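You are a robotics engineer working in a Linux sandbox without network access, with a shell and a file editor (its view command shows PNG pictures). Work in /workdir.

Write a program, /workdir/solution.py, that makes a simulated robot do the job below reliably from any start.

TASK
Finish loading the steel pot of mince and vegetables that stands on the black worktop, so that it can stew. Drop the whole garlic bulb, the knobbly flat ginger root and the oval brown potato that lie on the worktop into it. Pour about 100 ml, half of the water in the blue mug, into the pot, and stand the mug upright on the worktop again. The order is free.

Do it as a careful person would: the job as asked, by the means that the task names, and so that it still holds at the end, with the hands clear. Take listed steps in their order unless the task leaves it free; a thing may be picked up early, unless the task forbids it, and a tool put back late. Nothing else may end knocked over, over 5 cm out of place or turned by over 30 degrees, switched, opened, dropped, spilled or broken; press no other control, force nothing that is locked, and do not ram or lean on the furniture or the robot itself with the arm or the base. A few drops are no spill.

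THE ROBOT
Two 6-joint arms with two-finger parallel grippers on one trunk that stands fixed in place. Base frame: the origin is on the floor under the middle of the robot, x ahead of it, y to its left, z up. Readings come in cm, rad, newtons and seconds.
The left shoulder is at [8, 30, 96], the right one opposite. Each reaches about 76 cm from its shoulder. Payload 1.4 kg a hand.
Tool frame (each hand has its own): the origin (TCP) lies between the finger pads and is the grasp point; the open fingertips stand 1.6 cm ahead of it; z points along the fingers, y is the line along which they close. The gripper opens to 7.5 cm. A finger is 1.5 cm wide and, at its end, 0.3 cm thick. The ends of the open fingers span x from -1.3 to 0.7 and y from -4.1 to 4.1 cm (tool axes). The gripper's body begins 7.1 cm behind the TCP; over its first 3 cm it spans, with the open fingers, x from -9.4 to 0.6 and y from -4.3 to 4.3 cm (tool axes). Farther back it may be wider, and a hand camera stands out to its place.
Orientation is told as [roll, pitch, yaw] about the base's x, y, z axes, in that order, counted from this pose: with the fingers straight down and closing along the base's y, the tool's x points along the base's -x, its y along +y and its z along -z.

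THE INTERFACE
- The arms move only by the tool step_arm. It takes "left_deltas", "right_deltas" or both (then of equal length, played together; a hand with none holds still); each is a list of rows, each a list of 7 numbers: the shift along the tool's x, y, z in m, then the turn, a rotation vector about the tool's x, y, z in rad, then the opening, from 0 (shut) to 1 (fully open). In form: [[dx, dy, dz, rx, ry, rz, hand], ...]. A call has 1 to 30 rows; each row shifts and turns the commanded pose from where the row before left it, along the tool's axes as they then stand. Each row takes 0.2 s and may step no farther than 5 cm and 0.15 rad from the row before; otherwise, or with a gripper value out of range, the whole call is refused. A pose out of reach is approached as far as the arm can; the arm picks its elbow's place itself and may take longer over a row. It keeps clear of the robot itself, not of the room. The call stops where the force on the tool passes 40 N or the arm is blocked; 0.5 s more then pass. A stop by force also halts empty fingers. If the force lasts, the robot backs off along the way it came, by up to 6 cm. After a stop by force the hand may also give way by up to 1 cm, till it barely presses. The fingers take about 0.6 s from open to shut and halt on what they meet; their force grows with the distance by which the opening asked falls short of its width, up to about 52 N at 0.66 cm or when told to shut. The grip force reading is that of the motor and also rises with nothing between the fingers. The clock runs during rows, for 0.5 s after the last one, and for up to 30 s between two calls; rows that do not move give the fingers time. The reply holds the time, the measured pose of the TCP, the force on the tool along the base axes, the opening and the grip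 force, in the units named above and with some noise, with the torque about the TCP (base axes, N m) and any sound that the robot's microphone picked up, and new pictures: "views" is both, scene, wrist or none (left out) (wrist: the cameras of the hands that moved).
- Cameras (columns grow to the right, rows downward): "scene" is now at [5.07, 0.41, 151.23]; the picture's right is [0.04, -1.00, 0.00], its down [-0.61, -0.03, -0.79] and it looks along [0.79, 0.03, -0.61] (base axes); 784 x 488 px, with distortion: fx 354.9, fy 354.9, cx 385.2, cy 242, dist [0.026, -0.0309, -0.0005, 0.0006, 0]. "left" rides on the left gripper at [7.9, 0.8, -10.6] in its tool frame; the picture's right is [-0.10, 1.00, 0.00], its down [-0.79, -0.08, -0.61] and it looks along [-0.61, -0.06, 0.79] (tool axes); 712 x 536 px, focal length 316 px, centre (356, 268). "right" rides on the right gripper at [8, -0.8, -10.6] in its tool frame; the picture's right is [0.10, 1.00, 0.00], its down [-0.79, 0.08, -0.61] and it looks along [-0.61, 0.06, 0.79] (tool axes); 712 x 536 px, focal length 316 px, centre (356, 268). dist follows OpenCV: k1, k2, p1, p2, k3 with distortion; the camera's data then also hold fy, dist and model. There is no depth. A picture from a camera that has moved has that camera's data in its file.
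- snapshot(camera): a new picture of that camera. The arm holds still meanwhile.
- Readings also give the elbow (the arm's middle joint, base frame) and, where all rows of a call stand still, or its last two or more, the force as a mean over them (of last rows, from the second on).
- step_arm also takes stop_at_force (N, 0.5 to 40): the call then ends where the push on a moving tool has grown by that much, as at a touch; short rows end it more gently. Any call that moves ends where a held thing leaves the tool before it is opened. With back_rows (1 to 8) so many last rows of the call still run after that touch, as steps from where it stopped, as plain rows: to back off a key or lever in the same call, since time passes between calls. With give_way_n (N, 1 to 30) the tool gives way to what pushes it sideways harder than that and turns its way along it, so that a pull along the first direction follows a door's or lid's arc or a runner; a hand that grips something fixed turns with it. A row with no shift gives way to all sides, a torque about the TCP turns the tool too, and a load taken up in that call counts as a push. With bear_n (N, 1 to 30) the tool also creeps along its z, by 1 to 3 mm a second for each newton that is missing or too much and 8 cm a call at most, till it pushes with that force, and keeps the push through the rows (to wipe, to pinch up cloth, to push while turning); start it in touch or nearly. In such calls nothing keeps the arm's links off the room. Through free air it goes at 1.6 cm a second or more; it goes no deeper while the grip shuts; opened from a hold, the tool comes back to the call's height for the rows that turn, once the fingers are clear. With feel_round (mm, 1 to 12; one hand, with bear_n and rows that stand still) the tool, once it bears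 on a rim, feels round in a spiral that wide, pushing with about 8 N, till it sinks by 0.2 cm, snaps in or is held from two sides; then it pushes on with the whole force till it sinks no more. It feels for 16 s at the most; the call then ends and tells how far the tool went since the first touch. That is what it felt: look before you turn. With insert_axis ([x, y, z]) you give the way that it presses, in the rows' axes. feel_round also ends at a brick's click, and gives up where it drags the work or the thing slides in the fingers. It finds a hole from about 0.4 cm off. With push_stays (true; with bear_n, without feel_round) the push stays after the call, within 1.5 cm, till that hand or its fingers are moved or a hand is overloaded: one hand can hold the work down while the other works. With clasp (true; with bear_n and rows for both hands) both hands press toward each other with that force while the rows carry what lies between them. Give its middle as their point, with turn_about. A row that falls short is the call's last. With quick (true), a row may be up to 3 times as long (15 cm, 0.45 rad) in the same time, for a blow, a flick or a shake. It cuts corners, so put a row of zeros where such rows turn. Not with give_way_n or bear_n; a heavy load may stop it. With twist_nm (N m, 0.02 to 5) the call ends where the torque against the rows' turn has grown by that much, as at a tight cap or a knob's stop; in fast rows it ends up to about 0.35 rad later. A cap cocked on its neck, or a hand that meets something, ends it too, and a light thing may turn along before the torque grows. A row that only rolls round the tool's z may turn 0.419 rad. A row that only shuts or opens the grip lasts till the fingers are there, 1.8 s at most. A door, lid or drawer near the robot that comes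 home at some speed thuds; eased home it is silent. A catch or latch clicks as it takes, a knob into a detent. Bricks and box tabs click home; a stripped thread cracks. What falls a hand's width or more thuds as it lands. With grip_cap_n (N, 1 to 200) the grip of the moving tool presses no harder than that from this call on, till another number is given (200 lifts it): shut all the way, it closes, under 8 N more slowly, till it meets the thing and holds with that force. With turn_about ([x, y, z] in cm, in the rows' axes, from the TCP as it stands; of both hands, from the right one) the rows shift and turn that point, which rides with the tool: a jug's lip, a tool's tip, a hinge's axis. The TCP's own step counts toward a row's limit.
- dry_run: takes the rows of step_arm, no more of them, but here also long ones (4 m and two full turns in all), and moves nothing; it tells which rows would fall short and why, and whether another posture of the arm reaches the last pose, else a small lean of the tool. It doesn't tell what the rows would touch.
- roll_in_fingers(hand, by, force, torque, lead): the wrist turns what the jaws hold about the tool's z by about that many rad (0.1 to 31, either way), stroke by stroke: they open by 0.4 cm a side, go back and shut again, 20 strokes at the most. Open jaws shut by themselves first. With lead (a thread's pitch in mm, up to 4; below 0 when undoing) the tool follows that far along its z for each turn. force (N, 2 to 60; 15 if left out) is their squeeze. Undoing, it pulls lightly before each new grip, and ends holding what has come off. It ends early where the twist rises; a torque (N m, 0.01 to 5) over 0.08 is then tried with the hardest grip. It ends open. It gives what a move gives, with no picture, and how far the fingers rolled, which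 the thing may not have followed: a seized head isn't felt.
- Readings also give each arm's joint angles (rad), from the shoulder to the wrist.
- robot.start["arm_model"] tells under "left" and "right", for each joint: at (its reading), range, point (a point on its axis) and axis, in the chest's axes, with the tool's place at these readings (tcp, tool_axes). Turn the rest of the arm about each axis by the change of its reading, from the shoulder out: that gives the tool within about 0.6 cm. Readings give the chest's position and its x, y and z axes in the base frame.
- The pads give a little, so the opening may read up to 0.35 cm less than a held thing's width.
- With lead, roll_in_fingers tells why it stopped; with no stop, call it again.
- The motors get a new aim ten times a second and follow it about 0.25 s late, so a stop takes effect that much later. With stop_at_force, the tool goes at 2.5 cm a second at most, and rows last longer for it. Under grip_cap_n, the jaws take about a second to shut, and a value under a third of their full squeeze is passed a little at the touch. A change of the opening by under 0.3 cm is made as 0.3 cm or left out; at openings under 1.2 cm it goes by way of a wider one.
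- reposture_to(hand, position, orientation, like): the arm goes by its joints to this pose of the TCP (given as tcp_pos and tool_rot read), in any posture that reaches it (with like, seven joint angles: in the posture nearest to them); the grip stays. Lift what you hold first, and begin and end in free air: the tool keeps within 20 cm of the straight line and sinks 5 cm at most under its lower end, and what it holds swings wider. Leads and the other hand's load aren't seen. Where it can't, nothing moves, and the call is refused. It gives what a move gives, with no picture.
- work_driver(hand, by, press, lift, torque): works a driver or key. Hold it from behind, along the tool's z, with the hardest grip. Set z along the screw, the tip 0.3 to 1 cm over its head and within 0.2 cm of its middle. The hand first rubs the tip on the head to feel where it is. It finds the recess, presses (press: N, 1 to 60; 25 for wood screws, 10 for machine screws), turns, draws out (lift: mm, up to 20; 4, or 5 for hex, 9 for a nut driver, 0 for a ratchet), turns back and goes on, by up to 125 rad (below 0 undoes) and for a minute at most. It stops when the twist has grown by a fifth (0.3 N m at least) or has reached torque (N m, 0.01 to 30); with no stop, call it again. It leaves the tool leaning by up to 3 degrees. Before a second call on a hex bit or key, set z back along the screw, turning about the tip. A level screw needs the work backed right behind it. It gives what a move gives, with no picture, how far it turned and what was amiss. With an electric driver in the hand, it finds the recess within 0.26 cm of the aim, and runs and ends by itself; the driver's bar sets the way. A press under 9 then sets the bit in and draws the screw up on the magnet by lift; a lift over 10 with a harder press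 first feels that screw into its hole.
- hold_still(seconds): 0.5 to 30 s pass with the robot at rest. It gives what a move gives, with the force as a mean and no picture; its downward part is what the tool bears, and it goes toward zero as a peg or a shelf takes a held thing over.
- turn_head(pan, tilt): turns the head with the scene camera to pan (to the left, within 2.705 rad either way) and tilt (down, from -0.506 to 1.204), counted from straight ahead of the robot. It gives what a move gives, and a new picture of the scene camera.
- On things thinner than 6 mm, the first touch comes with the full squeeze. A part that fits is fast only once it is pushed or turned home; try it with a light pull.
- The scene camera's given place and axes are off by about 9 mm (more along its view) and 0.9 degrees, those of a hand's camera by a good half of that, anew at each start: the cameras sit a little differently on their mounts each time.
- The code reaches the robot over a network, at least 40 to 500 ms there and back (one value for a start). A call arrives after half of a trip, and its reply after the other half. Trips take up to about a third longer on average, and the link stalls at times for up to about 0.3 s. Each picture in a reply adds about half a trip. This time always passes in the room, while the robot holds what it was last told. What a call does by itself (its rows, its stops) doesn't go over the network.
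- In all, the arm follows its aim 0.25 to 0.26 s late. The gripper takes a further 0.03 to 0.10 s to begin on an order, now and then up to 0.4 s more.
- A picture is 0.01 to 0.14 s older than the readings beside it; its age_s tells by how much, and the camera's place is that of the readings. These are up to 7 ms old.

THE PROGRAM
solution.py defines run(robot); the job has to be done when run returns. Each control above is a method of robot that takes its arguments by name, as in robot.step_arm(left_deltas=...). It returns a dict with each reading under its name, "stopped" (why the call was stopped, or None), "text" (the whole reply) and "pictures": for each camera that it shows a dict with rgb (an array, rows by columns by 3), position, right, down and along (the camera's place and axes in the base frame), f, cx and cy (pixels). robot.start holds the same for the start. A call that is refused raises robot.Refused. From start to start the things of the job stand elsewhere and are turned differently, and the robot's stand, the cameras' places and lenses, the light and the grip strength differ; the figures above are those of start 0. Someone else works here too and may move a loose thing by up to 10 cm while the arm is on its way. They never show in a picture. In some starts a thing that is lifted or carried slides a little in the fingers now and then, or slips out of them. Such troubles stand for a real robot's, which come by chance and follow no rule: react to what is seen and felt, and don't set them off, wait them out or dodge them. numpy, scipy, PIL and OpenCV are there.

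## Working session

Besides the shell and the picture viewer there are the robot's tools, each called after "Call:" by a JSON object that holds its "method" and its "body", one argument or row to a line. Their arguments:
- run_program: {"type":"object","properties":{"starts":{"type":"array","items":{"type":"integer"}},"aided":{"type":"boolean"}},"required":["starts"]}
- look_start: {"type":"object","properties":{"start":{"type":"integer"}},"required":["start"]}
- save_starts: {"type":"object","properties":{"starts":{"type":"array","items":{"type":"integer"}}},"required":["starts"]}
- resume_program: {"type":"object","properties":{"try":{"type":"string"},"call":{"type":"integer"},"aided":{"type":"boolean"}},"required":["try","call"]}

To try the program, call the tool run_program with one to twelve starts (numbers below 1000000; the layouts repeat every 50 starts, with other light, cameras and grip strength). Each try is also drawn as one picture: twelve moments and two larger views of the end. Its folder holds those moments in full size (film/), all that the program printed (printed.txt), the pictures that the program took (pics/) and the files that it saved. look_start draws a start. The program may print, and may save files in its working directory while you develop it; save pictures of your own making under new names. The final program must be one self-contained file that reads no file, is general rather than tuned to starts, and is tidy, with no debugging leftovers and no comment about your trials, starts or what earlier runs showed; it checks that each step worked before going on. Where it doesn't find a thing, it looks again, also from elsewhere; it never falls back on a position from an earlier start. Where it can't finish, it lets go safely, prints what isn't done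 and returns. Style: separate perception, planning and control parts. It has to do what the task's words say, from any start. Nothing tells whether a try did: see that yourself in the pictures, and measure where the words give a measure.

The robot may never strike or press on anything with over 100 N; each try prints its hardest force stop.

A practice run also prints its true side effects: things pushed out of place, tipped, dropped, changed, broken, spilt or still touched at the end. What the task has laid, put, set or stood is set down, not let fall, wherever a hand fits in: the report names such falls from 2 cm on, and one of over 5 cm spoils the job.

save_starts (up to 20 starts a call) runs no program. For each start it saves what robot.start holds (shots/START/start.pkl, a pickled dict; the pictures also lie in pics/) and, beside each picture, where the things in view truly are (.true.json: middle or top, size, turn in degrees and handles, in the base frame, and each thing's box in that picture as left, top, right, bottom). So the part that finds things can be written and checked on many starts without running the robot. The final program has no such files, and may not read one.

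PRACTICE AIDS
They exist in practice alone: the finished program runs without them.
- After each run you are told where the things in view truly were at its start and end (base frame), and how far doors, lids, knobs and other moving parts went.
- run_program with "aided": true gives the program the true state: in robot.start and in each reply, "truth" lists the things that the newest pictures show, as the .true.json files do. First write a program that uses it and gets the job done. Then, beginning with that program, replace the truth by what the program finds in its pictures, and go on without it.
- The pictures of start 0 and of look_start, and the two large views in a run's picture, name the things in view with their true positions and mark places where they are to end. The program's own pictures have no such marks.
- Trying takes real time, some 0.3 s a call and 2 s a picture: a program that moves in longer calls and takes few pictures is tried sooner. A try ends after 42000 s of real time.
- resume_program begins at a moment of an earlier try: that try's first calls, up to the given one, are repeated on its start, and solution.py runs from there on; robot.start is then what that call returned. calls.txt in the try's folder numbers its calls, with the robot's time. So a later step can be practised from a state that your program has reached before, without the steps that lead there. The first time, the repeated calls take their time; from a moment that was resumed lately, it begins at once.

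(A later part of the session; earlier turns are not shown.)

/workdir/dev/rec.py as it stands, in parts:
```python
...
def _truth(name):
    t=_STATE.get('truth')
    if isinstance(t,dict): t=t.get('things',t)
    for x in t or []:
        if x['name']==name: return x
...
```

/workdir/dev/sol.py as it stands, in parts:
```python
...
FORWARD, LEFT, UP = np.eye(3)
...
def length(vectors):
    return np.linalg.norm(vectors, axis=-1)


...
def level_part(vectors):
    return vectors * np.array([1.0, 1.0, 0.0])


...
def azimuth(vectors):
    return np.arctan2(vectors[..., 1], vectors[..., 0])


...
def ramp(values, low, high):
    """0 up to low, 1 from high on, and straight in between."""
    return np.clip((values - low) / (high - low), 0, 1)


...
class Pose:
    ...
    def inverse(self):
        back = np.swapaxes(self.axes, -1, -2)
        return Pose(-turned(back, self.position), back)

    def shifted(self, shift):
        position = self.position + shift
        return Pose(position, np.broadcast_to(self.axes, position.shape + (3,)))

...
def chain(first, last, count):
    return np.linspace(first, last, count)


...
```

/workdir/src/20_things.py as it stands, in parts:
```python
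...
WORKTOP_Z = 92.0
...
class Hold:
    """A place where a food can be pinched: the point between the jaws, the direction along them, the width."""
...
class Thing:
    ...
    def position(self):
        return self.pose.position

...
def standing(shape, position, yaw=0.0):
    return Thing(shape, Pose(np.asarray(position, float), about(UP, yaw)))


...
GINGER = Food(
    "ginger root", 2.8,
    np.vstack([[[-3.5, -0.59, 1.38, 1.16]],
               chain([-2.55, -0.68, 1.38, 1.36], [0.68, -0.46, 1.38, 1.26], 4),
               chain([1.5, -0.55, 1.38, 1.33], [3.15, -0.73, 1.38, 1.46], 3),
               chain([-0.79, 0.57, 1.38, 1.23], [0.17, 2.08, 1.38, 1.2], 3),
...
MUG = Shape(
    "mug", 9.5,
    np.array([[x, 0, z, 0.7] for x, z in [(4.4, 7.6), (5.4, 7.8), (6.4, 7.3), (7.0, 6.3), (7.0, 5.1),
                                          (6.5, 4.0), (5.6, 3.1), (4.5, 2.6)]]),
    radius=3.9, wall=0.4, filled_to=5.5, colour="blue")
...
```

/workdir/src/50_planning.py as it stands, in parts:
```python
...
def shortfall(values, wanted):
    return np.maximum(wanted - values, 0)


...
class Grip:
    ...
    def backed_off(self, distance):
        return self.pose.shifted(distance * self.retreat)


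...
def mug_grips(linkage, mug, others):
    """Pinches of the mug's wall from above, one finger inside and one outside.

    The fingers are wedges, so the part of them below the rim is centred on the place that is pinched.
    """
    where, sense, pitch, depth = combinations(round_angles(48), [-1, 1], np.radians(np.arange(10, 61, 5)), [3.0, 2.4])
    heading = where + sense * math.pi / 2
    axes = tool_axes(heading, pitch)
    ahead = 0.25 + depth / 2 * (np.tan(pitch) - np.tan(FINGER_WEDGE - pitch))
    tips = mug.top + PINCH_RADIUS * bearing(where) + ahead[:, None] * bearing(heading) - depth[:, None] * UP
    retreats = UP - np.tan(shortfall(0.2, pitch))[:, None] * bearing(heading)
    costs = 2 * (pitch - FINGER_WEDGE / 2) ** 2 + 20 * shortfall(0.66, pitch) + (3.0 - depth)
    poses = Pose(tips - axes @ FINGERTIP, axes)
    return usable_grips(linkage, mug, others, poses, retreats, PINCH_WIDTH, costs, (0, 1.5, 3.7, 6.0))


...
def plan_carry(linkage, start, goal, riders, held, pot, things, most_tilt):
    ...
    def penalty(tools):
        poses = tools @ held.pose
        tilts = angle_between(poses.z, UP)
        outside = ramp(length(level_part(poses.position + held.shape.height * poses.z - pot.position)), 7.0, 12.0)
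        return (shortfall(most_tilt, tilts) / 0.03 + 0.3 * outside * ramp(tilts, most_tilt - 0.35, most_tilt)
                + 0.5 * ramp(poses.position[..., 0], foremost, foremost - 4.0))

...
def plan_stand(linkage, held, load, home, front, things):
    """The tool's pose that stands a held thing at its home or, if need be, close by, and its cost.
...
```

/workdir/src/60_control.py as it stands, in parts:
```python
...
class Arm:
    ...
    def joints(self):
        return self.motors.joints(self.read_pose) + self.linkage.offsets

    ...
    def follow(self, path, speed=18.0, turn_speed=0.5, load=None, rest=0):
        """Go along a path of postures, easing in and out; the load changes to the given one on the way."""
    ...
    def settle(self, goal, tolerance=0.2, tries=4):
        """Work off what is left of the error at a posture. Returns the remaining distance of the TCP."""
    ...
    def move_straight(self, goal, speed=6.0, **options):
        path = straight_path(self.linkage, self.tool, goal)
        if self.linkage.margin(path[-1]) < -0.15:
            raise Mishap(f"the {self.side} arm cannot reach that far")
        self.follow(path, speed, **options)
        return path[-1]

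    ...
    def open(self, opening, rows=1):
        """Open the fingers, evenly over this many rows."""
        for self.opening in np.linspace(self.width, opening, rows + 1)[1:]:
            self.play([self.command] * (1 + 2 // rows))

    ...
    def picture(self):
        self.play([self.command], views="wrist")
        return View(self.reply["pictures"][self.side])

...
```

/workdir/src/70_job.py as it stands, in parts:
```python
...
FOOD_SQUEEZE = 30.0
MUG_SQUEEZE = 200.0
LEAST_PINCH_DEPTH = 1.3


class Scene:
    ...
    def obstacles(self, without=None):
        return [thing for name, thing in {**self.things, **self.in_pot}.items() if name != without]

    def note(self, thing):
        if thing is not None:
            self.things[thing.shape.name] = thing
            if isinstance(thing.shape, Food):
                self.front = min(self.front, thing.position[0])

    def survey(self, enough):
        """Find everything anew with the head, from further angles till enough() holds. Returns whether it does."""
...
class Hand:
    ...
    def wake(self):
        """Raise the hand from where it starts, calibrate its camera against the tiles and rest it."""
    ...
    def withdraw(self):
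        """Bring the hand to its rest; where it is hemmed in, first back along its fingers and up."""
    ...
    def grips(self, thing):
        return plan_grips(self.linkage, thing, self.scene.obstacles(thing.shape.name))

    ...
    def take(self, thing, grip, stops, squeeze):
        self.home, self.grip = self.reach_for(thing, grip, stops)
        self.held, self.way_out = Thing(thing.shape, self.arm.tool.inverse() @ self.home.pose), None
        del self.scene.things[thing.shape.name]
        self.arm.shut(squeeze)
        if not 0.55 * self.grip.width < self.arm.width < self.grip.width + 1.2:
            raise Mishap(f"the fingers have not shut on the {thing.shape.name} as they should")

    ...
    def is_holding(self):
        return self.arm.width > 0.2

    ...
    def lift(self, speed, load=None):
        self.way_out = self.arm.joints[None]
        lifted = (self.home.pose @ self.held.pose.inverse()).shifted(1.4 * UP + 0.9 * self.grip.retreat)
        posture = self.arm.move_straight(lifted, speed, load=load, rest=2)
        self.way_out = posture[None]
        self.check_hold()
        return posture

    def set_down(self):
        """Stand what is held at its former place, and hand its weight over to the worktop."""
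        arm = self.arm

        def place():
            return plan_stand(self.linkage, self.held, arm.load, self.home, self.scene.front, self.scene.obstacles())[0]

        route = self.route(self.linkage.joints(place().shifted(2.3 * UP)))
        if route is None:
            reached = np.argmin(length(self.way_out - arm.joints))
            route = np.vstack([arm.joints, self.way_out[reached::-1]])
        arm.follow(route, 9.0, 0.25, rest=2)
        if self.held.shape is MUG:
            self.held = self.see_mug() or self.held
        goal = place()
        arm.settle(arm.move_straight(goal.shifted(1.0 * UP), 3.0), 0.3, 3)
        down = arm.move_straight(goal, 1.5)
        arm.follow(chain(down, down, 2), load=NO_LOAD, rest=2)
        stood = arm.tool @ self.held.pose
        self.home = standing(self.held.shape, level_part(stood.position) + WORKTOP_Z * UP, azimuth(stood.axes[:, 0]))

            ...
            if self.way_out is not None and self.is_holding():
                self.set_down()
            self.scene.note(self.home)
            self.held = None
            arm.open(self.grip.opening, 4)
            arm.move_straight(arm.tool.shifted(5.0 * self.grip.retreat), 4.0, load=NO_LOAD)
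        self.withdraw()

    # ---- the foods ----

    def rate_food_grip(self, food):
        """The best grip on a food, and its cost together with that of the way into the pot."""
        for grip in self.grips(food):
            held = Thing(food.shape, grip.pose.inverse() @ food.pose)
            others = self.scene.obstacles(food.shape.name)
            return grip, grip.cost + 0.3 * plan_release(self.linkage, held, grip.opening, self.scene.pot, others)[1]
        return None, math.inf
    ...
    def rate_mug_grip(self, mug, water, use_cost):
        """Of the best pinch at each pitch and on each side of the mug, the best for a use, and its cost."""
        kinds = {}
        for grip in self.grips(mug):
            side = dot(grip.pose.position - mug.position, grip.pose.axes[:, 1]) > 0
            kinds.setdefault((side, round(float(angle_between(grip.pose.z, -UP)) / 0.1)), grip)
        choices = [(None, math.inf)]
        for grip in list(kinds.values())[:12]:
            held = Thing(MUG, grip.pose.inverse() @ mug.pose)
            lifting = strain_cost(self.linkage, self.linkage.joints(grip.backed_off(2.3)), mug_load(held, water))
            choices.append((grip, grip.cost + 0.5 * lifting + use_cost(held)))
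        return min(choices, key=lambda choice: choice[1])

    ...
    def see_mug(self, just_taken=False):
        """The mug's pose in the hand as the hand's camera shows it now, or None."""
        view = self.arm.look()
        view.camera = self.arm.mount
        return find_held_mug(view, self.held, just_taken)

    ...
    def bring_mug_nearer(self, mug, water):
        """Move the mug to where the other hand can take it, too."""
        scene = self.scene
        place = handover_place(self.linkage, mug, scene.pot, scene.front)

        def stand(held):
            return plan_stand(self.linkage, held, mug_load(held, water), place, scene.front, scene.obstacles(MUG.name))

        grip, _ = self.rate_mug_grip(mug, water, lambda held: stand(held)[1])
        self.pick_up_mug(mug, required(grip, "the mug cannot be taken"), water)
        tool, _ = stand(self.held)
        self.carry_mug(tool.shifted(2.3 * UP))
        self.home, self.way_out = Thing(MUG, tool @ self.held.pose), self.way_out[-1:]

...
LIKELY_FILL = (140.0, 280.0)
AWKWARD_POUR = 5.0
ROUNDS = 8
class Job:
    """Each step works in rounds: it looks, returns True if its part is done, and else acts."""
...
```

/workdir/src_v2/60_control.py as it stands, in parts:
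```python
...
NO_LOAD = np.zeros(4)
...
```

```bash
cd /workdir; python3 - <<'EOF'
def sub(path, old, new):
    s=open(path).read()
    assert s.count(old)==1, (path, old, s.count(old))
    open(path,'w').write(s.replace(old,new))
T='src/20_things.py'; C='src/60_control.py'; J='src/70_job.py'; PL='src/50_planning.py'; PE='src/40_perception.py'
sub(PL,'20 * shortfall(0.66, pitch)','10 * shortfall(0.7, pitch)')
sub(J,'AWKWARD_POUR = 5.0','AWKWARD_POUR = 7.5')
sub(PL,'+ 0.5 * ramp(poses.position[..., 0], foremost, foremost - 4.0))','+ 0.1 * ramp(poses.position[..., 0], foremost, foremost - 4.0))')
s=open(J).read()
a=s.index('    def set_down(self):'); b=s.index('    # ---- the foods ----')
s=s[:a]+'''    def as_standing(self):
        """The held thing as it would stand on the worktop under the hand, and how far over that it is."""
        pose = self.arm.tool @ self.held.pose
        place = level_part(pose.position) + WORKTOP_Z * UP
        return standing(self.held.shape, place, azimuth(pose.axes[:, 0])), pose.position[2] - WORKTOP_Z

    def bring_home(self):
        """Carry what is held to just over its former place."""
        arm, scene = self.arm, self.scene
        tool, _ = plan_stand(self.linkage, self.held, arm.load, self.home, scene.front, scene.obstacles())
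        route = self.route(self.linkage.joints(tool.shifted(HOVER * UP)))
        if route is None:
            reached = np.argmin(length(self.way_out - arm.joints))
            route = np.vstack([arm.joints, self.way_out[reached::-1]])
        arm.follow(route, 9.0, 0.25, rest=2)

    def set_down(self):
        """Stand what is held on the worktop, and hand its weight over."""
        arm = self.arm
        below, height = self.as_standing()
        if height > HOVER + 2.0 or length(below.position - self.home.position) > 3.0:
            self.bring_home()
        if self.held.shape is MUG:
            self.held = self.see_mug() or self.held
        self.home, height = self.as_standing()
        goal, down = self.home.pose @ self.held.pose.inverse(), arm.joints
        if height > 1.0:
            arm.settle(arm.move_straight(goal.shifted(1.0 * UP), 3.0), 0.3, 3)
        if height > 0.4:
            down = arm.move_straight(goal, 1.5)
        arm.follow(chain(down, down, 2), load=NO_LOAD, rest=2)
        self.home, _ = self.as_standing()

    def clear(self):
        """Set down whatever is still held, draw the fingers off it, and bring the hand to its rest."""
        arm = self.arm
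        if self.held is not None:
            if self.way_out is not None and self.is_holding():
                self.set_down()
            self.scene.note(self.home)
            self.held = None
            arm.open(self.grip.opening, 4)
            back = 5.0 if length(arm.tool.position - self.home.top) < 7.0 else 0.0
            arm.move_straight(arm.tool.shifted(back * self.grip.retreat), 4.0, load=NO_LOAD)
        self.withdraw()

'''+s[b:]
s=s.replace('LEAST_PINCH_DEPTH = 1.3\n','LEAST_PINCH_DEPTH = 1.3\nHOVER = 2.3\n').replace('grip.backed_off(2.3)','grip.backed_off(HOVER)').replace('tool.shifted(2.3 * UP)','tool.shifted(HOVER * UP)')
open(J,'w').write(s)
open('dev/holds.py','w').write('''
def _run(robot):
    job=Job(robot)
    for h in job.hands: h.wake()
    sc=job.scene
    H=[Hold((0.47,-0.02,1.38),0.14,6.6),Hold((3.34, 0.18, 1.38), -0.21, 4.8),Hold((1.8, 1.8, 1.38), 1.4, 5.7),Hold((-3.4, -0.62, 1.38), 0.0, 2.7),Hold((-2.8, -0.66, 1.38), 0.0, 2.7),Hold((0.47,-0.02,1.38),0.14,6.6)]
    for i,hold in enumerate(H):
      for attempt in range(2):
        try:
            sc.survey(lambda: GINGER.name in sc.things)
            g=sc.things[GINGER.name]; g=Thing(replace(g.shape,holds=(hold,)),g.pose); sc.note(g)
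            hand,grip=min(((h,gs[0]) for h in job.hands for gs in [h.grips(g)] if gs),key=lambda c:c[1].cost,default=(None,None))
            if grip is None: P('no grip',i); break
            hand.take(g,grip,(7.0,3.5),FOOD_SQUEEZE)
            hand.lift(6.0); v=hand.arm.picture()
            cv2.imwrite(f'h{i}.png',v.rgb[110:380,190:520,::-1]); P('HOLD',i,hand.arm.width,_truth('ginger root'))
            hand.clear(); break
        except Mishap:
            for h in job.hands: h.clear()
''')
EOF
python3 dev/build.py rec holds; cat runs/012_start14/printed.txt
```

```text
0 0 moved -5.2025383812677235e-05 -0.010000000000005116 F [-2.9, -1.6, 0.5] w 2.21 27.8
0 -0.6 moved 0.10958230826711628 -0.39000000000000057 F [2.5, 1.5, 2.1] w 2.3 27.3
0 -1.2 moved 0.17083010548095295 -0.6400000000000006 F [2.3, 1.1, 4.7] w 2.3 25.8
0.9 -1.2 moved 0.37384487108321524 -0.5600000000000023 F [-5.6, -2.6, 1.2] w 2.31 26.5
0.9 -0.3 moved 1.0204544244940432 -0.46999999999999886 F [-4.5, -2.0, 0.4] w 2.31 27.2
0.9 0.6 moved 0.9304036171067283 0.12999999999999545 F [1.6, 1.1, 0.5] w 2.24 25.5
0 0.6 moved 0.06973892575033033 -0.5100000000000051 F [1.2, -0.5, -0.3] w 2.14 27.7
```

Call:
{"method": "run_program", "body": {
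  "starts": [101,107],
  "aided": true
}}

```text
start 101: the program ran to its end; ended at 278 s after 125 calls; force stops 0; side effects: none; picture: runs/017_start101/film.png
truly, at the start (base frame, cm): garlic bulb middle [43.0, 13.9, 94.6], turned -90.0 degrees; steel pot middle [56.0, 1.9, 97.3], turned -90.0 degrees; ginger root middle [45.0, -13.1, 93.4], turned 0.0 degrees; potato middle [49.9, -22.3, 94.6], turned 169.0 degrees; mug middle [47.2, -36.2, 96.7], turned -151.0 degrees; black worktop top [74.0, -56.0, 92.0], turned -90.0 degrees; front right burner knob middle [47.3, 33.0, 82.8], turned to 0.0 degrees (shut 0.0, open 170.0); wooden spoon middle [54.1, -46.1, 92.6], turned 0.0 degrees; medium burner cap middle [64.2, 43.1, 91.9], turned -90.0 degrees; oven temperature knob middle [47.3, 61.8, 82.8], turned to 0.0 degrees (shut 0.0, open 270.0); garlic paste jar middle [54.0, -60.0, 97.1], turned -90.0 degrees; jar lid middle [54.0, -60.0, 102.0], turned -90.0 degrees; left pan cupboard door middle [42.9, -44.1, 51.6], turned to 0.0 degrees (shut 0.0, open 108.0); sunflower oil bottle middle [70.5, -31.1, 105.6], turned -120.0 degrees; top drawer middle [62.7, -2.0, 78.9], slid to 0.0 (shut 0.0, open 47.5); teaspoon middle [72.5, -23.1, 92.7], turned -10.0 degrees
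truly, at the end (base frame, cm): garlic bulb middle [43.0, 13.9, 94.6], turned -90.0 degrees; steel pot middle [56.0, 1.9, 97.3], turned -90.0 degrees; ginger root middle [44.5, -18.4, 93.4], turned -24.0 degrees; potato middle [49.7, -24.9, 94.5], turned -179.0 degrees; mug middle [47.2, -36.2, 96.7], turned -151.0 degrees; black worktop top [74.0, -56.0, 92.0], turned -90.0 degrees; jar lid middle [54.0, -60.0, 102.0], turned -90.0 degrees; wooden spoon middle [54.1, -46.1, 92.6], turned 0.0 degrees; back right burner knob middle [47.3, 40.5, 82.8], turned to 0.0 degrees (shut 0.0, open 170.0); garlic paste jar middle [54.0, -60.0, 97.1], turned -90.0 degrees; front right burner knob middle [47.3, 33.0, 82.8], turned to 0.0 degrees (shut 0.0, open 170.0); oven temperature knob middle [47.3, 61.8, 82.8], turned to 0.0 degrees (shut 0.0, open 270.0); medium burner cap middle [64.2, 43.1, 91.9], turned -90.0 degrees
truly, parts that move: front right burner knob turns from 0 (shut) to 170 (open) degrees: 0 at the start, 0 to 0 on the way, 0 at the end; oven temperature knob turns from 0 (shut) to 270 (open) degrees: 0 at the start, 0 to 0 on the way, 0 at the end; left pan cupboard door turns from 0 (shut) to 108 (open) degrees: 0 at the start, 0 to 0 on the way, 0 at the end; top drawer slides from 0 (shut) to 475 (open) mm: 0 at the start, 0 to 0 on the way, 0 at the end; back right burner knob turns from 0 (shut) to 170 (open) degrees: 0 at the start, 0 to 0 on the way, 0 at the end; second drawer slides from 0 (shut) to 475 (open) mm: 0 at the start, 0 to 0 on the way, 0 at the end
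[ WARN:0@37.049] global loadsave.cpp:1063 imwrite_ Unsupported depth image for selected encoder is fallbacked to CV_8U.

start 107: the program ran to its end; ended at 270 s after 116 calls; force stops 0; side effects: none; picture: runs/017_start107/film.png
truly, at the start (base frame, cm): garlic bulb middle [43.0, 15.4, 94.6], turned -90.0 degrees; steel pot middle [56.0, 3.4, 97.3], turned -90.0 degrees; ginger root middle [45.0, -11.6, 93.4], turned 0.0 degrees; potato middle [41.0, -22.2, 94.6], turned -83.0 degrees; mug middle [57.0, -30.1, 96.7], turned -15.0 degrees; black worktop top [74.0, -56.0, 92.0], turned -90.0 degrees; front right burner knob middle [47.3, 33.0, 82.8], turned to 0.0 degrees (shut 0.0, open 170.0); wooden spoon middle [54.1, -44.6, 92.6], turned 0.0 degrees; garlic paste jar middle [54.0, -60.0, 97.1], turned -90.0 degrees; jar lid middle [54.0, -60.0, 102.0], turned -90.0 degrees; medium burner cap middle [64.2, 43.1, 91.9], turned -90.0 degrees; left pan cupboard door middle [42.9, -44.1, 51.6], turned to 0.0 degrees (shut 0.0, open 108.0); sunflower oil bottle middle [70.5, -29.6, 105.6], turned -120.0 degrees; onion bowl middle [73.5, -42.1, 95.7], turned -90.0 degrees
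truly, at the end (base frame, cm): garlic bulb middle [43.0, 15.4, 94.6], turned -90.0 degrees; steel pot middle [56.0, 3.4, 97.3], turned -90.0 degrees; ginger root middle [39.9, -10.6, 93.4], turned -7.0 degrees; potato middle [41.0, -22.2, 94.6], turned -83.0 degrees; mug middle [57.0, -30.1, 96.7], turned -15.0 degrees; black worktop top [74.0, -56.0, 92.0], turned -90.0 degrees; jar lid middle [54.0, -60.0, 102.0], turned -90.0 degrees; wooden spoon middle [54.1, -44.6, 92.6], turned 0.0 degrees; garlic paste jar middle [54.0, -60.0, 97.1], turned -90.0 degrees; back right burner knob middle [47.3, 40.5, 82.8], turned to 0.0 degrees (shut 0.0, open 170.0); front right burner knob middle [47.3, 33.0, 82.8], turned to 0.0 degrees (shut 0.0, open 170.0); oven temperature knob middle [47.3, 61.8, 82.8], turned to 0.0 degrees (shut 0.0, open 270.0); medium burner cap middle [64.2, 43.1, 91.9], turned -90.0 degrees
truly, parts that move: front right burner knob turns from 0 (shut) to 170 (open) degrees: 0 at the start, 0 to 0 on the way, 0 at the end; left pan cupboard door turns from 0 (shut) to 108 (open) degrees: 0 at the start, 0 to 0 on the way, 0 at the end; back right burner knob turns from 0 (shut) to 170 (open) degrees: 0 at the start, 0 to 0 on the way, 0 at the end; oven temperature knob turns from 0 (shut) to 270 (open) degrees: 0 at the start, 0 to 0 on the way, 0 at the end; top drawer slides from 0 (shut) to 475 (open) mm: 0 at the start, 0 to 0 on the way, 0 at the end; second drawer slides from 0 (shut) to 475 (open) mm: 0 at the start, 0 to 0 on the way, 0 at the end
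[ WARN:0@48.937] global loadsave.cpp:1063 imwrite_ Unsupported depth image for selected encoder is fallbacked to CV_8U.
```

```bash
cd /workdir; wc -l src/*.py; ls runs | tail -20; cat dev/holds.py
```

```text
   16 src/00_head.py
  102 src/10_geometry.py
  144 src/20_things.py
  123 src/30_robot.py
  485 src/40_perception.py
  369 src/50_planning.py
  213 src/60_control.py
  461 src/70_job.py
 1913 total
010_start4
011_start14
011_start18
011_start50
011_start54
012_start14
013_start100
013_start101
013_start102
013_start103
013_start104
013_start105
014_start102
014_start105
014_start106
014_start54
015_start106
016_start106
017_start101
017_start107

def _run(robot):
    job=Job(robot)
    for h in job.hands: h.wake()
    sc=job.scene
    H=[Hold((0.47,-0.02,1.38),0.14,6.6),Hold((3.34, 0.18, 1.38), -0.21, 4.8),Hold((1.8, 1.8, 1.38), 1.4, 5.7),Hold((-3.4, -0.62, 1.38), 0.0, 2.7),Hold((-2.8, -0.66, 1.38), 0.0, 2.7),Hold((0.47,-0.02,1.38),0.14,6.6)]
    for i,hold in enumerate(H):
      for attempt in range(2):
        try:
            sc.survey(lambda: GINGER.name in sc.things)
            g=sc.things[GINGER.name]; g=Thing(replace(g.shape,holds=(hold,)),g.pose); sc.note(g)
            hand,grip=min(((h,gs[0]) for h in job.hands for gs in [h.grips(g)] if gs),key=lambda c:c[1].cost,default=(None,None))
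            if grip is None: P('no grip',i); break
            hand.take(g,grip,(7.0,3.5),FOOD_SQUEEZE)
            hand.lift(6.0); v=hand.arm.picture()
            cv2.imwrite(f'h{i}.png',v.rgb[110:380,190:520,::-1]); P('HOLD',i,hand.arm.width,_truth('ginger root'))
            hand.clear(); break
        except Mishap:
            for h in job.hands: h.clear()
```

```bash
cd /workdir; cat src/00_head.py src/10_geometry.py src/20_things.py src/30_robot.py
```

```text
"""Load a stew pot: put in the garlic, the ginger and the potato, and pour in 100 ml from the mug.

The parts, in order: geometry, models of the things and of the robot, perception, planning, control
and the job itself. Lengths are in cm, angles in rad and volumes in ml, all in the base frame.
"""
import math
from dataclasses import dataclass, replace
from functools import cached_property

import cv2
import numpy as np
from scipy import ndimage
from scipy.optimize import brentq, least_squares
from scipy.spatial.transform import Rotation


# ======================================================================================
# Geometry
# ======================================================================================

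FORWARD, LEFT, UP = np.eye(3)
TURN = 2 * math.pi


def length(vectors):
    return np.linalg.norm(vectors, axis=-1)


def unit(vectors):
    return vectors / np.maximum(length(vectors), 1e-9)[..., None]


def dot(first, second):
    return (first * second).sum(-1)


def level_part(vectors):
    return vectors * np.array([1.0, 1.0, 0.0])


def bearing(angles):
    """Level unit vectors at these angles from straight ahead."""
    angles = np.asarray(angles, float)
    return np.stack([np.cos(angles), np.sin(angles), np.zeros_like(angles)], -1)


def azimuth(vectors):
    return np.arctan2(vectors[..., 1], vectors[..., 0])


def angle_between(first, second):
    return np.arccos(np.clip(dot(unit(first), unit(second)), -1, 1))


def round_angles(count):
    return np.arange(count) * TURN / count


def rotation(vectors):
    vectors = np.array(vectors, float)
    return Rotation.from_rotvec(vectors.reshape(-1, 3)).as_matrix().reshape(vectors.shape + (3,))


def about(axis, angles):
    return rotation(axis * np.asarray(angles, float)[..., None])


def rotation_vector(matrix):
    return Rotation.from_matrix(matrix).as_rotvec()


def turned(matrices, vectors):
    return (matrices @ np.asarray(vectors, float)[..., None])[..., 0]


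def combinations(*values):
    """Every combination of the given values, as one flat array for each argument."""
    return [grid.ravel() for grid in np.meshgrid(*values, indexing="ij")]


def ramp(values, low, high):
    """0 up to low, 1 from high on, and straight in between."""
    return np.clip((values - low) / (high - low), 0, 1)


@dataclass(frozen=True)
class Pose:
    """A place with its axes (the matrix's columns), or an array of such."""
    position: np.ndarray
    axes: np.ndarray

    def __matmul__(self, other):
        return Pose(self.position + turned(self.axes, other.position), self.axes @ other.axes)

    def __getitem__(self, index):
        return Pose(self.position[index], self.axes[index])

    def inverse(self):
        back = np.swapaxes(self.axes, -1, -2)
        return Pose(-turned(back, self.position), back)

    def shifted(self, shift):
        position = self.position + shift
        return Pose(position, np.broadcast_to(self.axes, position.shape + (3,)))

    def carry(self, points):
        """Where a list of points, given in this pose's own frame, lies."""
        return self.position[..., None, :] + points @ np.swapaxes(self.axes, -1, -2)

    @property
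    def z(self):
        return self.axes[..., 2]


def chain(first, last, count):
    return np.linspace(first, last, count)


# ======================================================================================
# Models of the things
# ======================================================================================

WORKTOP_Z = 92.0
NO_BALLS = np.zeros((0, 4))


@dataclass(frozen=True, eq=False)
class Shape:
    """Balls (x, y, z, radius) over the thing's foot, and for a vessel its round wall."""
    name: str
    height: float
    balls: np.ndarray
    radius: float = 0.0
    wall: float = 0.0
    filled_to: float = 0.0
    colour: str = ""
    is_round: bool = True


@dataclass(frozen=True)
class Hold:
    """A place where a food can be pinched: the point between the jaws, the direction along them, the width."""
    point: tuple
    along: float
    width: float
    cost: float = 0.0


@dataclass(frozen=True, eq=False)
class Food(Shape):
    holds: tuple = ()


@dataclass(frozen=True, eq=False)
class Thing:
    shape: Shape
    pose: Pose

    @property
    def position(self):
        return self.pose.position

    @property
    def top(self):
        return self.position + self.shape.height * self.pose.z

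    @cached_property
    def balls(self):
        return np.c_[self.pose.carry(self.shape.balls[:, :3]), self.shape.balls[:, 3]]


def standing(shape, position, yaw=0.0):
    return Thing(shape, Pose(np.asarray(position, float), about(UP, yaw)))


def overturned(food):
    holds = [replace(hold, point=food.height * UP + np.multiply(hold.point, [1, -1, -1]), along=-hold.along)
             for hold in food.holds]
    return replace(food, balls=food.balls * [1, -1, -1, 1] + [0, 0, food.height, 0], holds=tuple(holds))


GARLIC = Food(
    "garlic bulb", 5.1,
    np.vstack([np.c_[0.62 * bearing(round_angles(6))[:, :2], np.full((6, 2), 2.12)],
               [[0, 0, 3.3, 1.1], [0, 0, 4.7, 0.4]]]),
    colour="white", holds=(Hold((0, 0, 2.2), 0.0, 5.4),))
POTATO = Food(
    "potato", 5.3,
    np.array([[-1.67, -0.69, 2.2, 2.38], [-1.34, 1.21, 2.62, 2.04], [1.5, -0.36, 2.85, 2.66],
              [0.63, 0.52, 3.05, 2.46], [-2.02, 0.29, 2.32, 2.46], [2.0, -0.13, 2.98, 2.34],
              [-0.24, -0.51, 2.56, 2.69], [-0.6, 1.06, 2.82, 2.15], [-2.45, -0.51, 2.4, 1.95],
              [-2.18, 0.65, 2.4, 2.22], [2.27, -0.58, 2.92, 2.14], [1.85, 0.66, 3.05, 2.01]]),
    colour="tan", is_round=False, holds=(Hold((-0.3, 0, 2.6), 0.0, 6.4),))
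GINGER = Food(
    "ginger root", 2.8,
    np.vstack([[[-3.5, -0.59, 1.38, 1.16]],
               chain([-2.55, -0.68, 1.38, 1.36], [0.68, -0.46, 1.38, 1.26], 4),
               chain([1.5, -0.55, 1.38, 1.33], [3.15, -0.73, 1.38, 1.46], 3),
               chain([-0.79, 0.57, 1.38, 1.23], [0.17, 2.08, 1.38, 1.2], 3),
               chain([2.38, 0.62, 1.38, 0.71], [3.61, 1.5, 1.38, 1.04], 3),
               chain([0.7, -1.73, 1.38, 0.84], [0.8, -2.3, 1.38, 0.97], 2)]),
    colour="tan", is_round=False,
    holds=(Hold((-2.8, -0.66, 1.38), 0.0, 2.7), Hold((3.34, 0.18, 1.38), -0.21, 4.8, 0.3),
           Hold((1.8, 1.8, 1.38), 1.4, 5.7, 0.8),
           Hold((-3.0, -0.64, 1.38), -0.4, 2.7, 1.0), Hold((-3.0, -0.64, 1.38), 0.4, 2.7, 1.0)))
FOODS = (POTATO, GINGER, GARLIC)

POT = Shape(
    "pot", 10.7,
    np.array([[side * x, y, 8.3, 0.7] for side in (-1, 1)
              for x, y in [(14.6, -3.7), (15.8, -3.6), (14.6, 3.7), (15.8, 3.6)]
              + [(16.5, y) for y in np.linspace(-2.8, 2.8, 5)]]),
    radius=13.9, wall=1.0, filled_to=3.5)
MUG = Shape(
    "mug", 9.5,
    np.array([[x, 0, z, 0.7] for x, z in [(4.4, 7.6), (5.4, 7.8), (6.4, 7.3), (7.0, 6.3), (7.0, 5.1),
                                          (6.5, 4.0), (5.6, 3.1), (4.5, 2.6)]]),
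    radius=3.9, wall=0.4, filled_to=5.5, colour="blue")
BOTTLE = Shape("oil bottle", 27.3, NO_BALLS, radius=4.4, wall=4.4, filled_to=27.3)

MUG_WHITE_RADIUS = 3.72
MUG_FOOT = (3.5, 0.2)
MUG_INNER_RADIUS = 3.5
MUG_INNER_DEPTH = 8.9
MUG_MASS = 0.3


def water_at_depth(depth):
    """The water in the upright mug when its surface lies this far under the rim."""
    return math.pi * MUG_INNER_RADIUS ** 2 * (MUG_INNER_DEPTH - depth)


def depth_of_water(water):
    return MUG_INNER_DEPTH - water / (math.pi * MUG_INNER_RADIUS ** 2)


def water_kept(tilt):
    """The most water that stays in the mug at this tilt."""
    across = np.linspace(-MUG_INNER_RADIUS, MUG_INNER_RADIUS, 201)
    chord = 2 * np.sqrt(MUG_INNER_RADIUS ** 2 - across ** 2)
    column = np.maximum(MUG_INNER_DEPTH - (across + MUG_INNER_RADIUS) * math.tan(tilt), 0)
    return float((chord * column).sum() * (across[1] - across[0]))


def tilt_keeping(water):
    return brentq(lambda tilt: water_kept(tilt) - np.clip(water, 10, 330), 0, 1.5)


def mug_load(held, water):
    """The centre of mass of a held mug, and its mass."""
    return np.r_[held.pose.carry(3.8 * UP[None])[0], MUG_MASS + water / 1000]


def carried_balls(thing):
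    """Balls that cover a thing, in its own frame."""
    if thing.shape is not MUG:
        return thing.shape.balls
    ring = 2.9 * bearing(round_angles(10))
    rings = [np.c_[ring + z * UP, np.full(10, 1.1)] for z in (1.0, 4.7, 8.5)]
    return np.vstack(rings + [MUG.balls])


# ======================================================================================
# Model of the robot
# ======================================================================================

FINGERS_DOWN = np.diag([-1.0, 1.0, -1.0])
FULL_OPENING = 7.5
FINGERTIP = np.array([-0.3, 0.0, 1.6])
FINGER_WEDGE = 0.82
OFF_THE_FINGERS = np.array([math.sin(FINGER_WEDGE / 2), 0.0, math.cos(FINGER_WEDGE / 2)])
FINGER_APEX = np.array([0.45, 3.88, 1.55])
NO_LOAD = np.zeros(4)


def tool_axes(heading, pitch, roll=0.0):
    """The fingers lean toward the heading by pitch from straight down, then roll about themselves."""
    return about(UP, heading) @ about(-LEFT, pitch) @ FINGERS_DOWN @ about(UP, roll)


def hand_balls(opening):
    """Balls that cover the hand and its camera, in the tool frame."""
    balls = []
    for z, back, radius in [(1.35, -1.3, 0.22), (0.6, -2.1, 0.3), (-0.4, -3.2, 0.42), (-1.6, -4.5, 0.6),
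                            (-3.2, -6.4, 0.9), (-5.4, -9.0, 1.35)]:
        count = 3 if z > -1 else 4 if z > -3 else 5
        for x in np.linspace(back + radius, 0.7 - radius, count):
            balls += [[x, side * (opening / 2 + radius), z, radius] for side in (-1, 1)]
    rail = max(3.0, opening / 2 + 0.8, 5.2 - opening / 2)
    balls += [[x, y, -8.4, 2.0] for x in (-8.0, -4.4, -0.8) for y in (-rail, 0, rail)]
    balls += [[-4.4, 0, z, 3.4] for z in (-12.0, -15.5, -19.0)]
    balls += [[x, 0, -12.2, 1.6] for x in (0.5, 3.0, 5.5)] + [[8.7, 0, -11.6, 2.5]]
    return np.array(balls)


class Linkage:
    """Kinematics and statics of one arm, for single postures or poses as well as arrays of them."""
    SHOULDER_OUT, UPPER_ARM, FOREARM, WRIST_LINK, ELBOW_CRANK = 2.0, 26.4, 25.23, 7.4, 0.2395
    WRIST_TO_TCP = np.array([4.41, 0.0, 16.67])
    LOWEST = np.array([-1.5, -1.3, 0.52, -1.5, -1.5, -2.0])
    HIGHEST = np.array([1.5, 1.75, 2.95, 1.5, 1.5, 2.0])
    STIFFNESS = np.array([80.0, 71.0, 67.0, 10.4, 6.7, 8.1])

    def __init__(self, side):
        self.sign = 1 if side == "left" else -1
        self.base = np.array([6.0, 30.0 * self.sign, 96.0])
        self.offsets = np.zeros(6)      # the true joint angles less those that are read
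        self.most_lag = 0.125           # a joint that lags its command by much more counts as blocked

    def frames(self, joints):
        """A point on each joint's axis, the axes' directions and the tool's pose."""
        swing, shoulder, elbow, wrist, yaw, roll = np.moveaxis(joints, -1, 0)
        out, normal = bearing(swing), bearing(swing + math.pi / 2)

        def from_upright(angle):
            return np.sin(angle)[..., None] * out + np.cos(angle)[..., None] * UP

        def mixed(first, second, angle):
            return np.cos(angle)[..., None] * first + np.sin(angle)[..., None] * second

        link = from_upright(shoulder + elbow + wrist)
        yaw_axis = from_upright(shoulder + elbow + wrist - math.pi / 2)
        z, y = mixed(link, normal, yaw), mixed(normal, -link, yaw)
        axes = np.stack([mixed(-yaw_axis, -y, roll), mixed(y, -yaw_axis, roll), z], -1)
        at_shoulder = self.base + self.SHOULDER_OUT * out
        at_elbow = at_shoulder + self.UPPER_ARM * from_upright(shoulder)
        at_wrist = at_elbow + self.FOREARM * from_upright(shoulder + elbow - self.ELBOW_CRANK)
        at_hand = at_wrist + self.WRIST_LINK * link
        points = np.stack([self.base + 0 * out, at_shoulder, at_elbow, at_wrist, at_hand, at_hand], -2)
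        directions = np.stack([UP + 0 * out, normal, normal, normal, yaw_axis, -z], -2)
        return points, directions, Pose(at_hand + axes @ self.WRIST_TO_TCP, axes)

    def pose(self, joints):
        return self.frames(joints)[2]

    def joints(self, pose, within_reach=False):
        """The posture for a tool pose. For one too far off it is overstretched, or else falls short."""
        hand = pose.position - pose.axes @ self.WRIST_TO_TCP - self.base
        swing = azimuth(hand)
        out = bearing(swing)
        yaw = np.arcsin(np.clip(dot(pose.z, bearing(swing + math.pi / 2)), -1, 1))
        pitch = np.arctan2(dot(pose.z, out), -pose.z[..., 2])
        under = -np.cos(pitch)[..., None] * out - np.sin(pitch)[..., None] * UP
        roll = np.arctan2(dot(under, pose.axes[..., 1]), dot(under, pose.axes[..., 0]))
        ahead = dot(hand, out) - self.SHOULDER_OUT - self.WRIST_LINK * np.sin(pitch)
        above = hand[..., 2] + self.WRIST_LINK * np.cos(pitch)
        upper, fore = self.UPPER_ARM, self.FOREARM
        cosine = (ahead ** 2 + above ** 2 - upper ** 2 - fore ** 2) / (2 * upper * fore)
        bend = np.arccos(np.clip(cosine, -1, 1)) - np.sqrt(np.maximum(cosine - 1, 0))
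        if within_reach:
            bend = np.maximum(bend, self.LOWEST[2] - self.ELBOW_CRANK + 0.05)
        shoulder = np.arctan2(ahead, above) - np.arctan2(fore * np.sin(bend), upper + fore * np.cos(bend))
        elbow = bend + self.ELBOW_CRANK
        return np.stack([swing, shoulder, elbow, math.pi - pitch - shoulder - elbow, yaw, roll], -1)

    def margin(self, joints):
        """How far the nearest joint is from the end of its useful range; below 0 it is past it."""
        return np.minimum(joints - self.LOWEST, self.HIGHEST - joints).min(-1)

    def jacobian(self, joints, point):
        """How a point that rides on the hand shifts (first three rows) and turns with each joint."""
        points, directions, _ = self.frames(joints)
        return np.vstack([np.cross(directions, point - points).T, directions.T])

    def sag(self, joints, load):
        """How far a load (x, y, z in the tool frame, and kg) bends each of the soft joints."""
        points, directions, pose = self.frames(joints)
        levers = np.cross(directions, pose.carry(load[None, :3]) - points)[..., 2]
        return -levers * load[3] * 0.0981 / self.STIFFNESS

    def lag(self, joints, load):
        """The most by which a joint that bears the load stays behind its command."""
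        sag = self.sag(joints, load)
        return (np.abs(sag) + np.maximum(np.sign(sag) * self.offsets, 0)).max(-1)

    def body(self, joints, riders):
        """Centres and radii of balls that cover the forearm, the wrist and what rides on the tool."""
        points, directions, pose = self.frames(joints)
        elbow, wrist, hand = points[..., 2, :], points[..., 3, :], points[..., 4, :]
        links = np.stack([(elbow + wrist) / 2, (elbow + 3 * wrist) / 4, wrist,
                          hand + 5.5 * directions[..., 4, :]], -2)
        centres = np.concatenate([pose.carry(riders[:, :3]), links], -2)
        return centres, np.r_[riders[:, 3], 4.0, 4.0, 4.5, 3.8]
```

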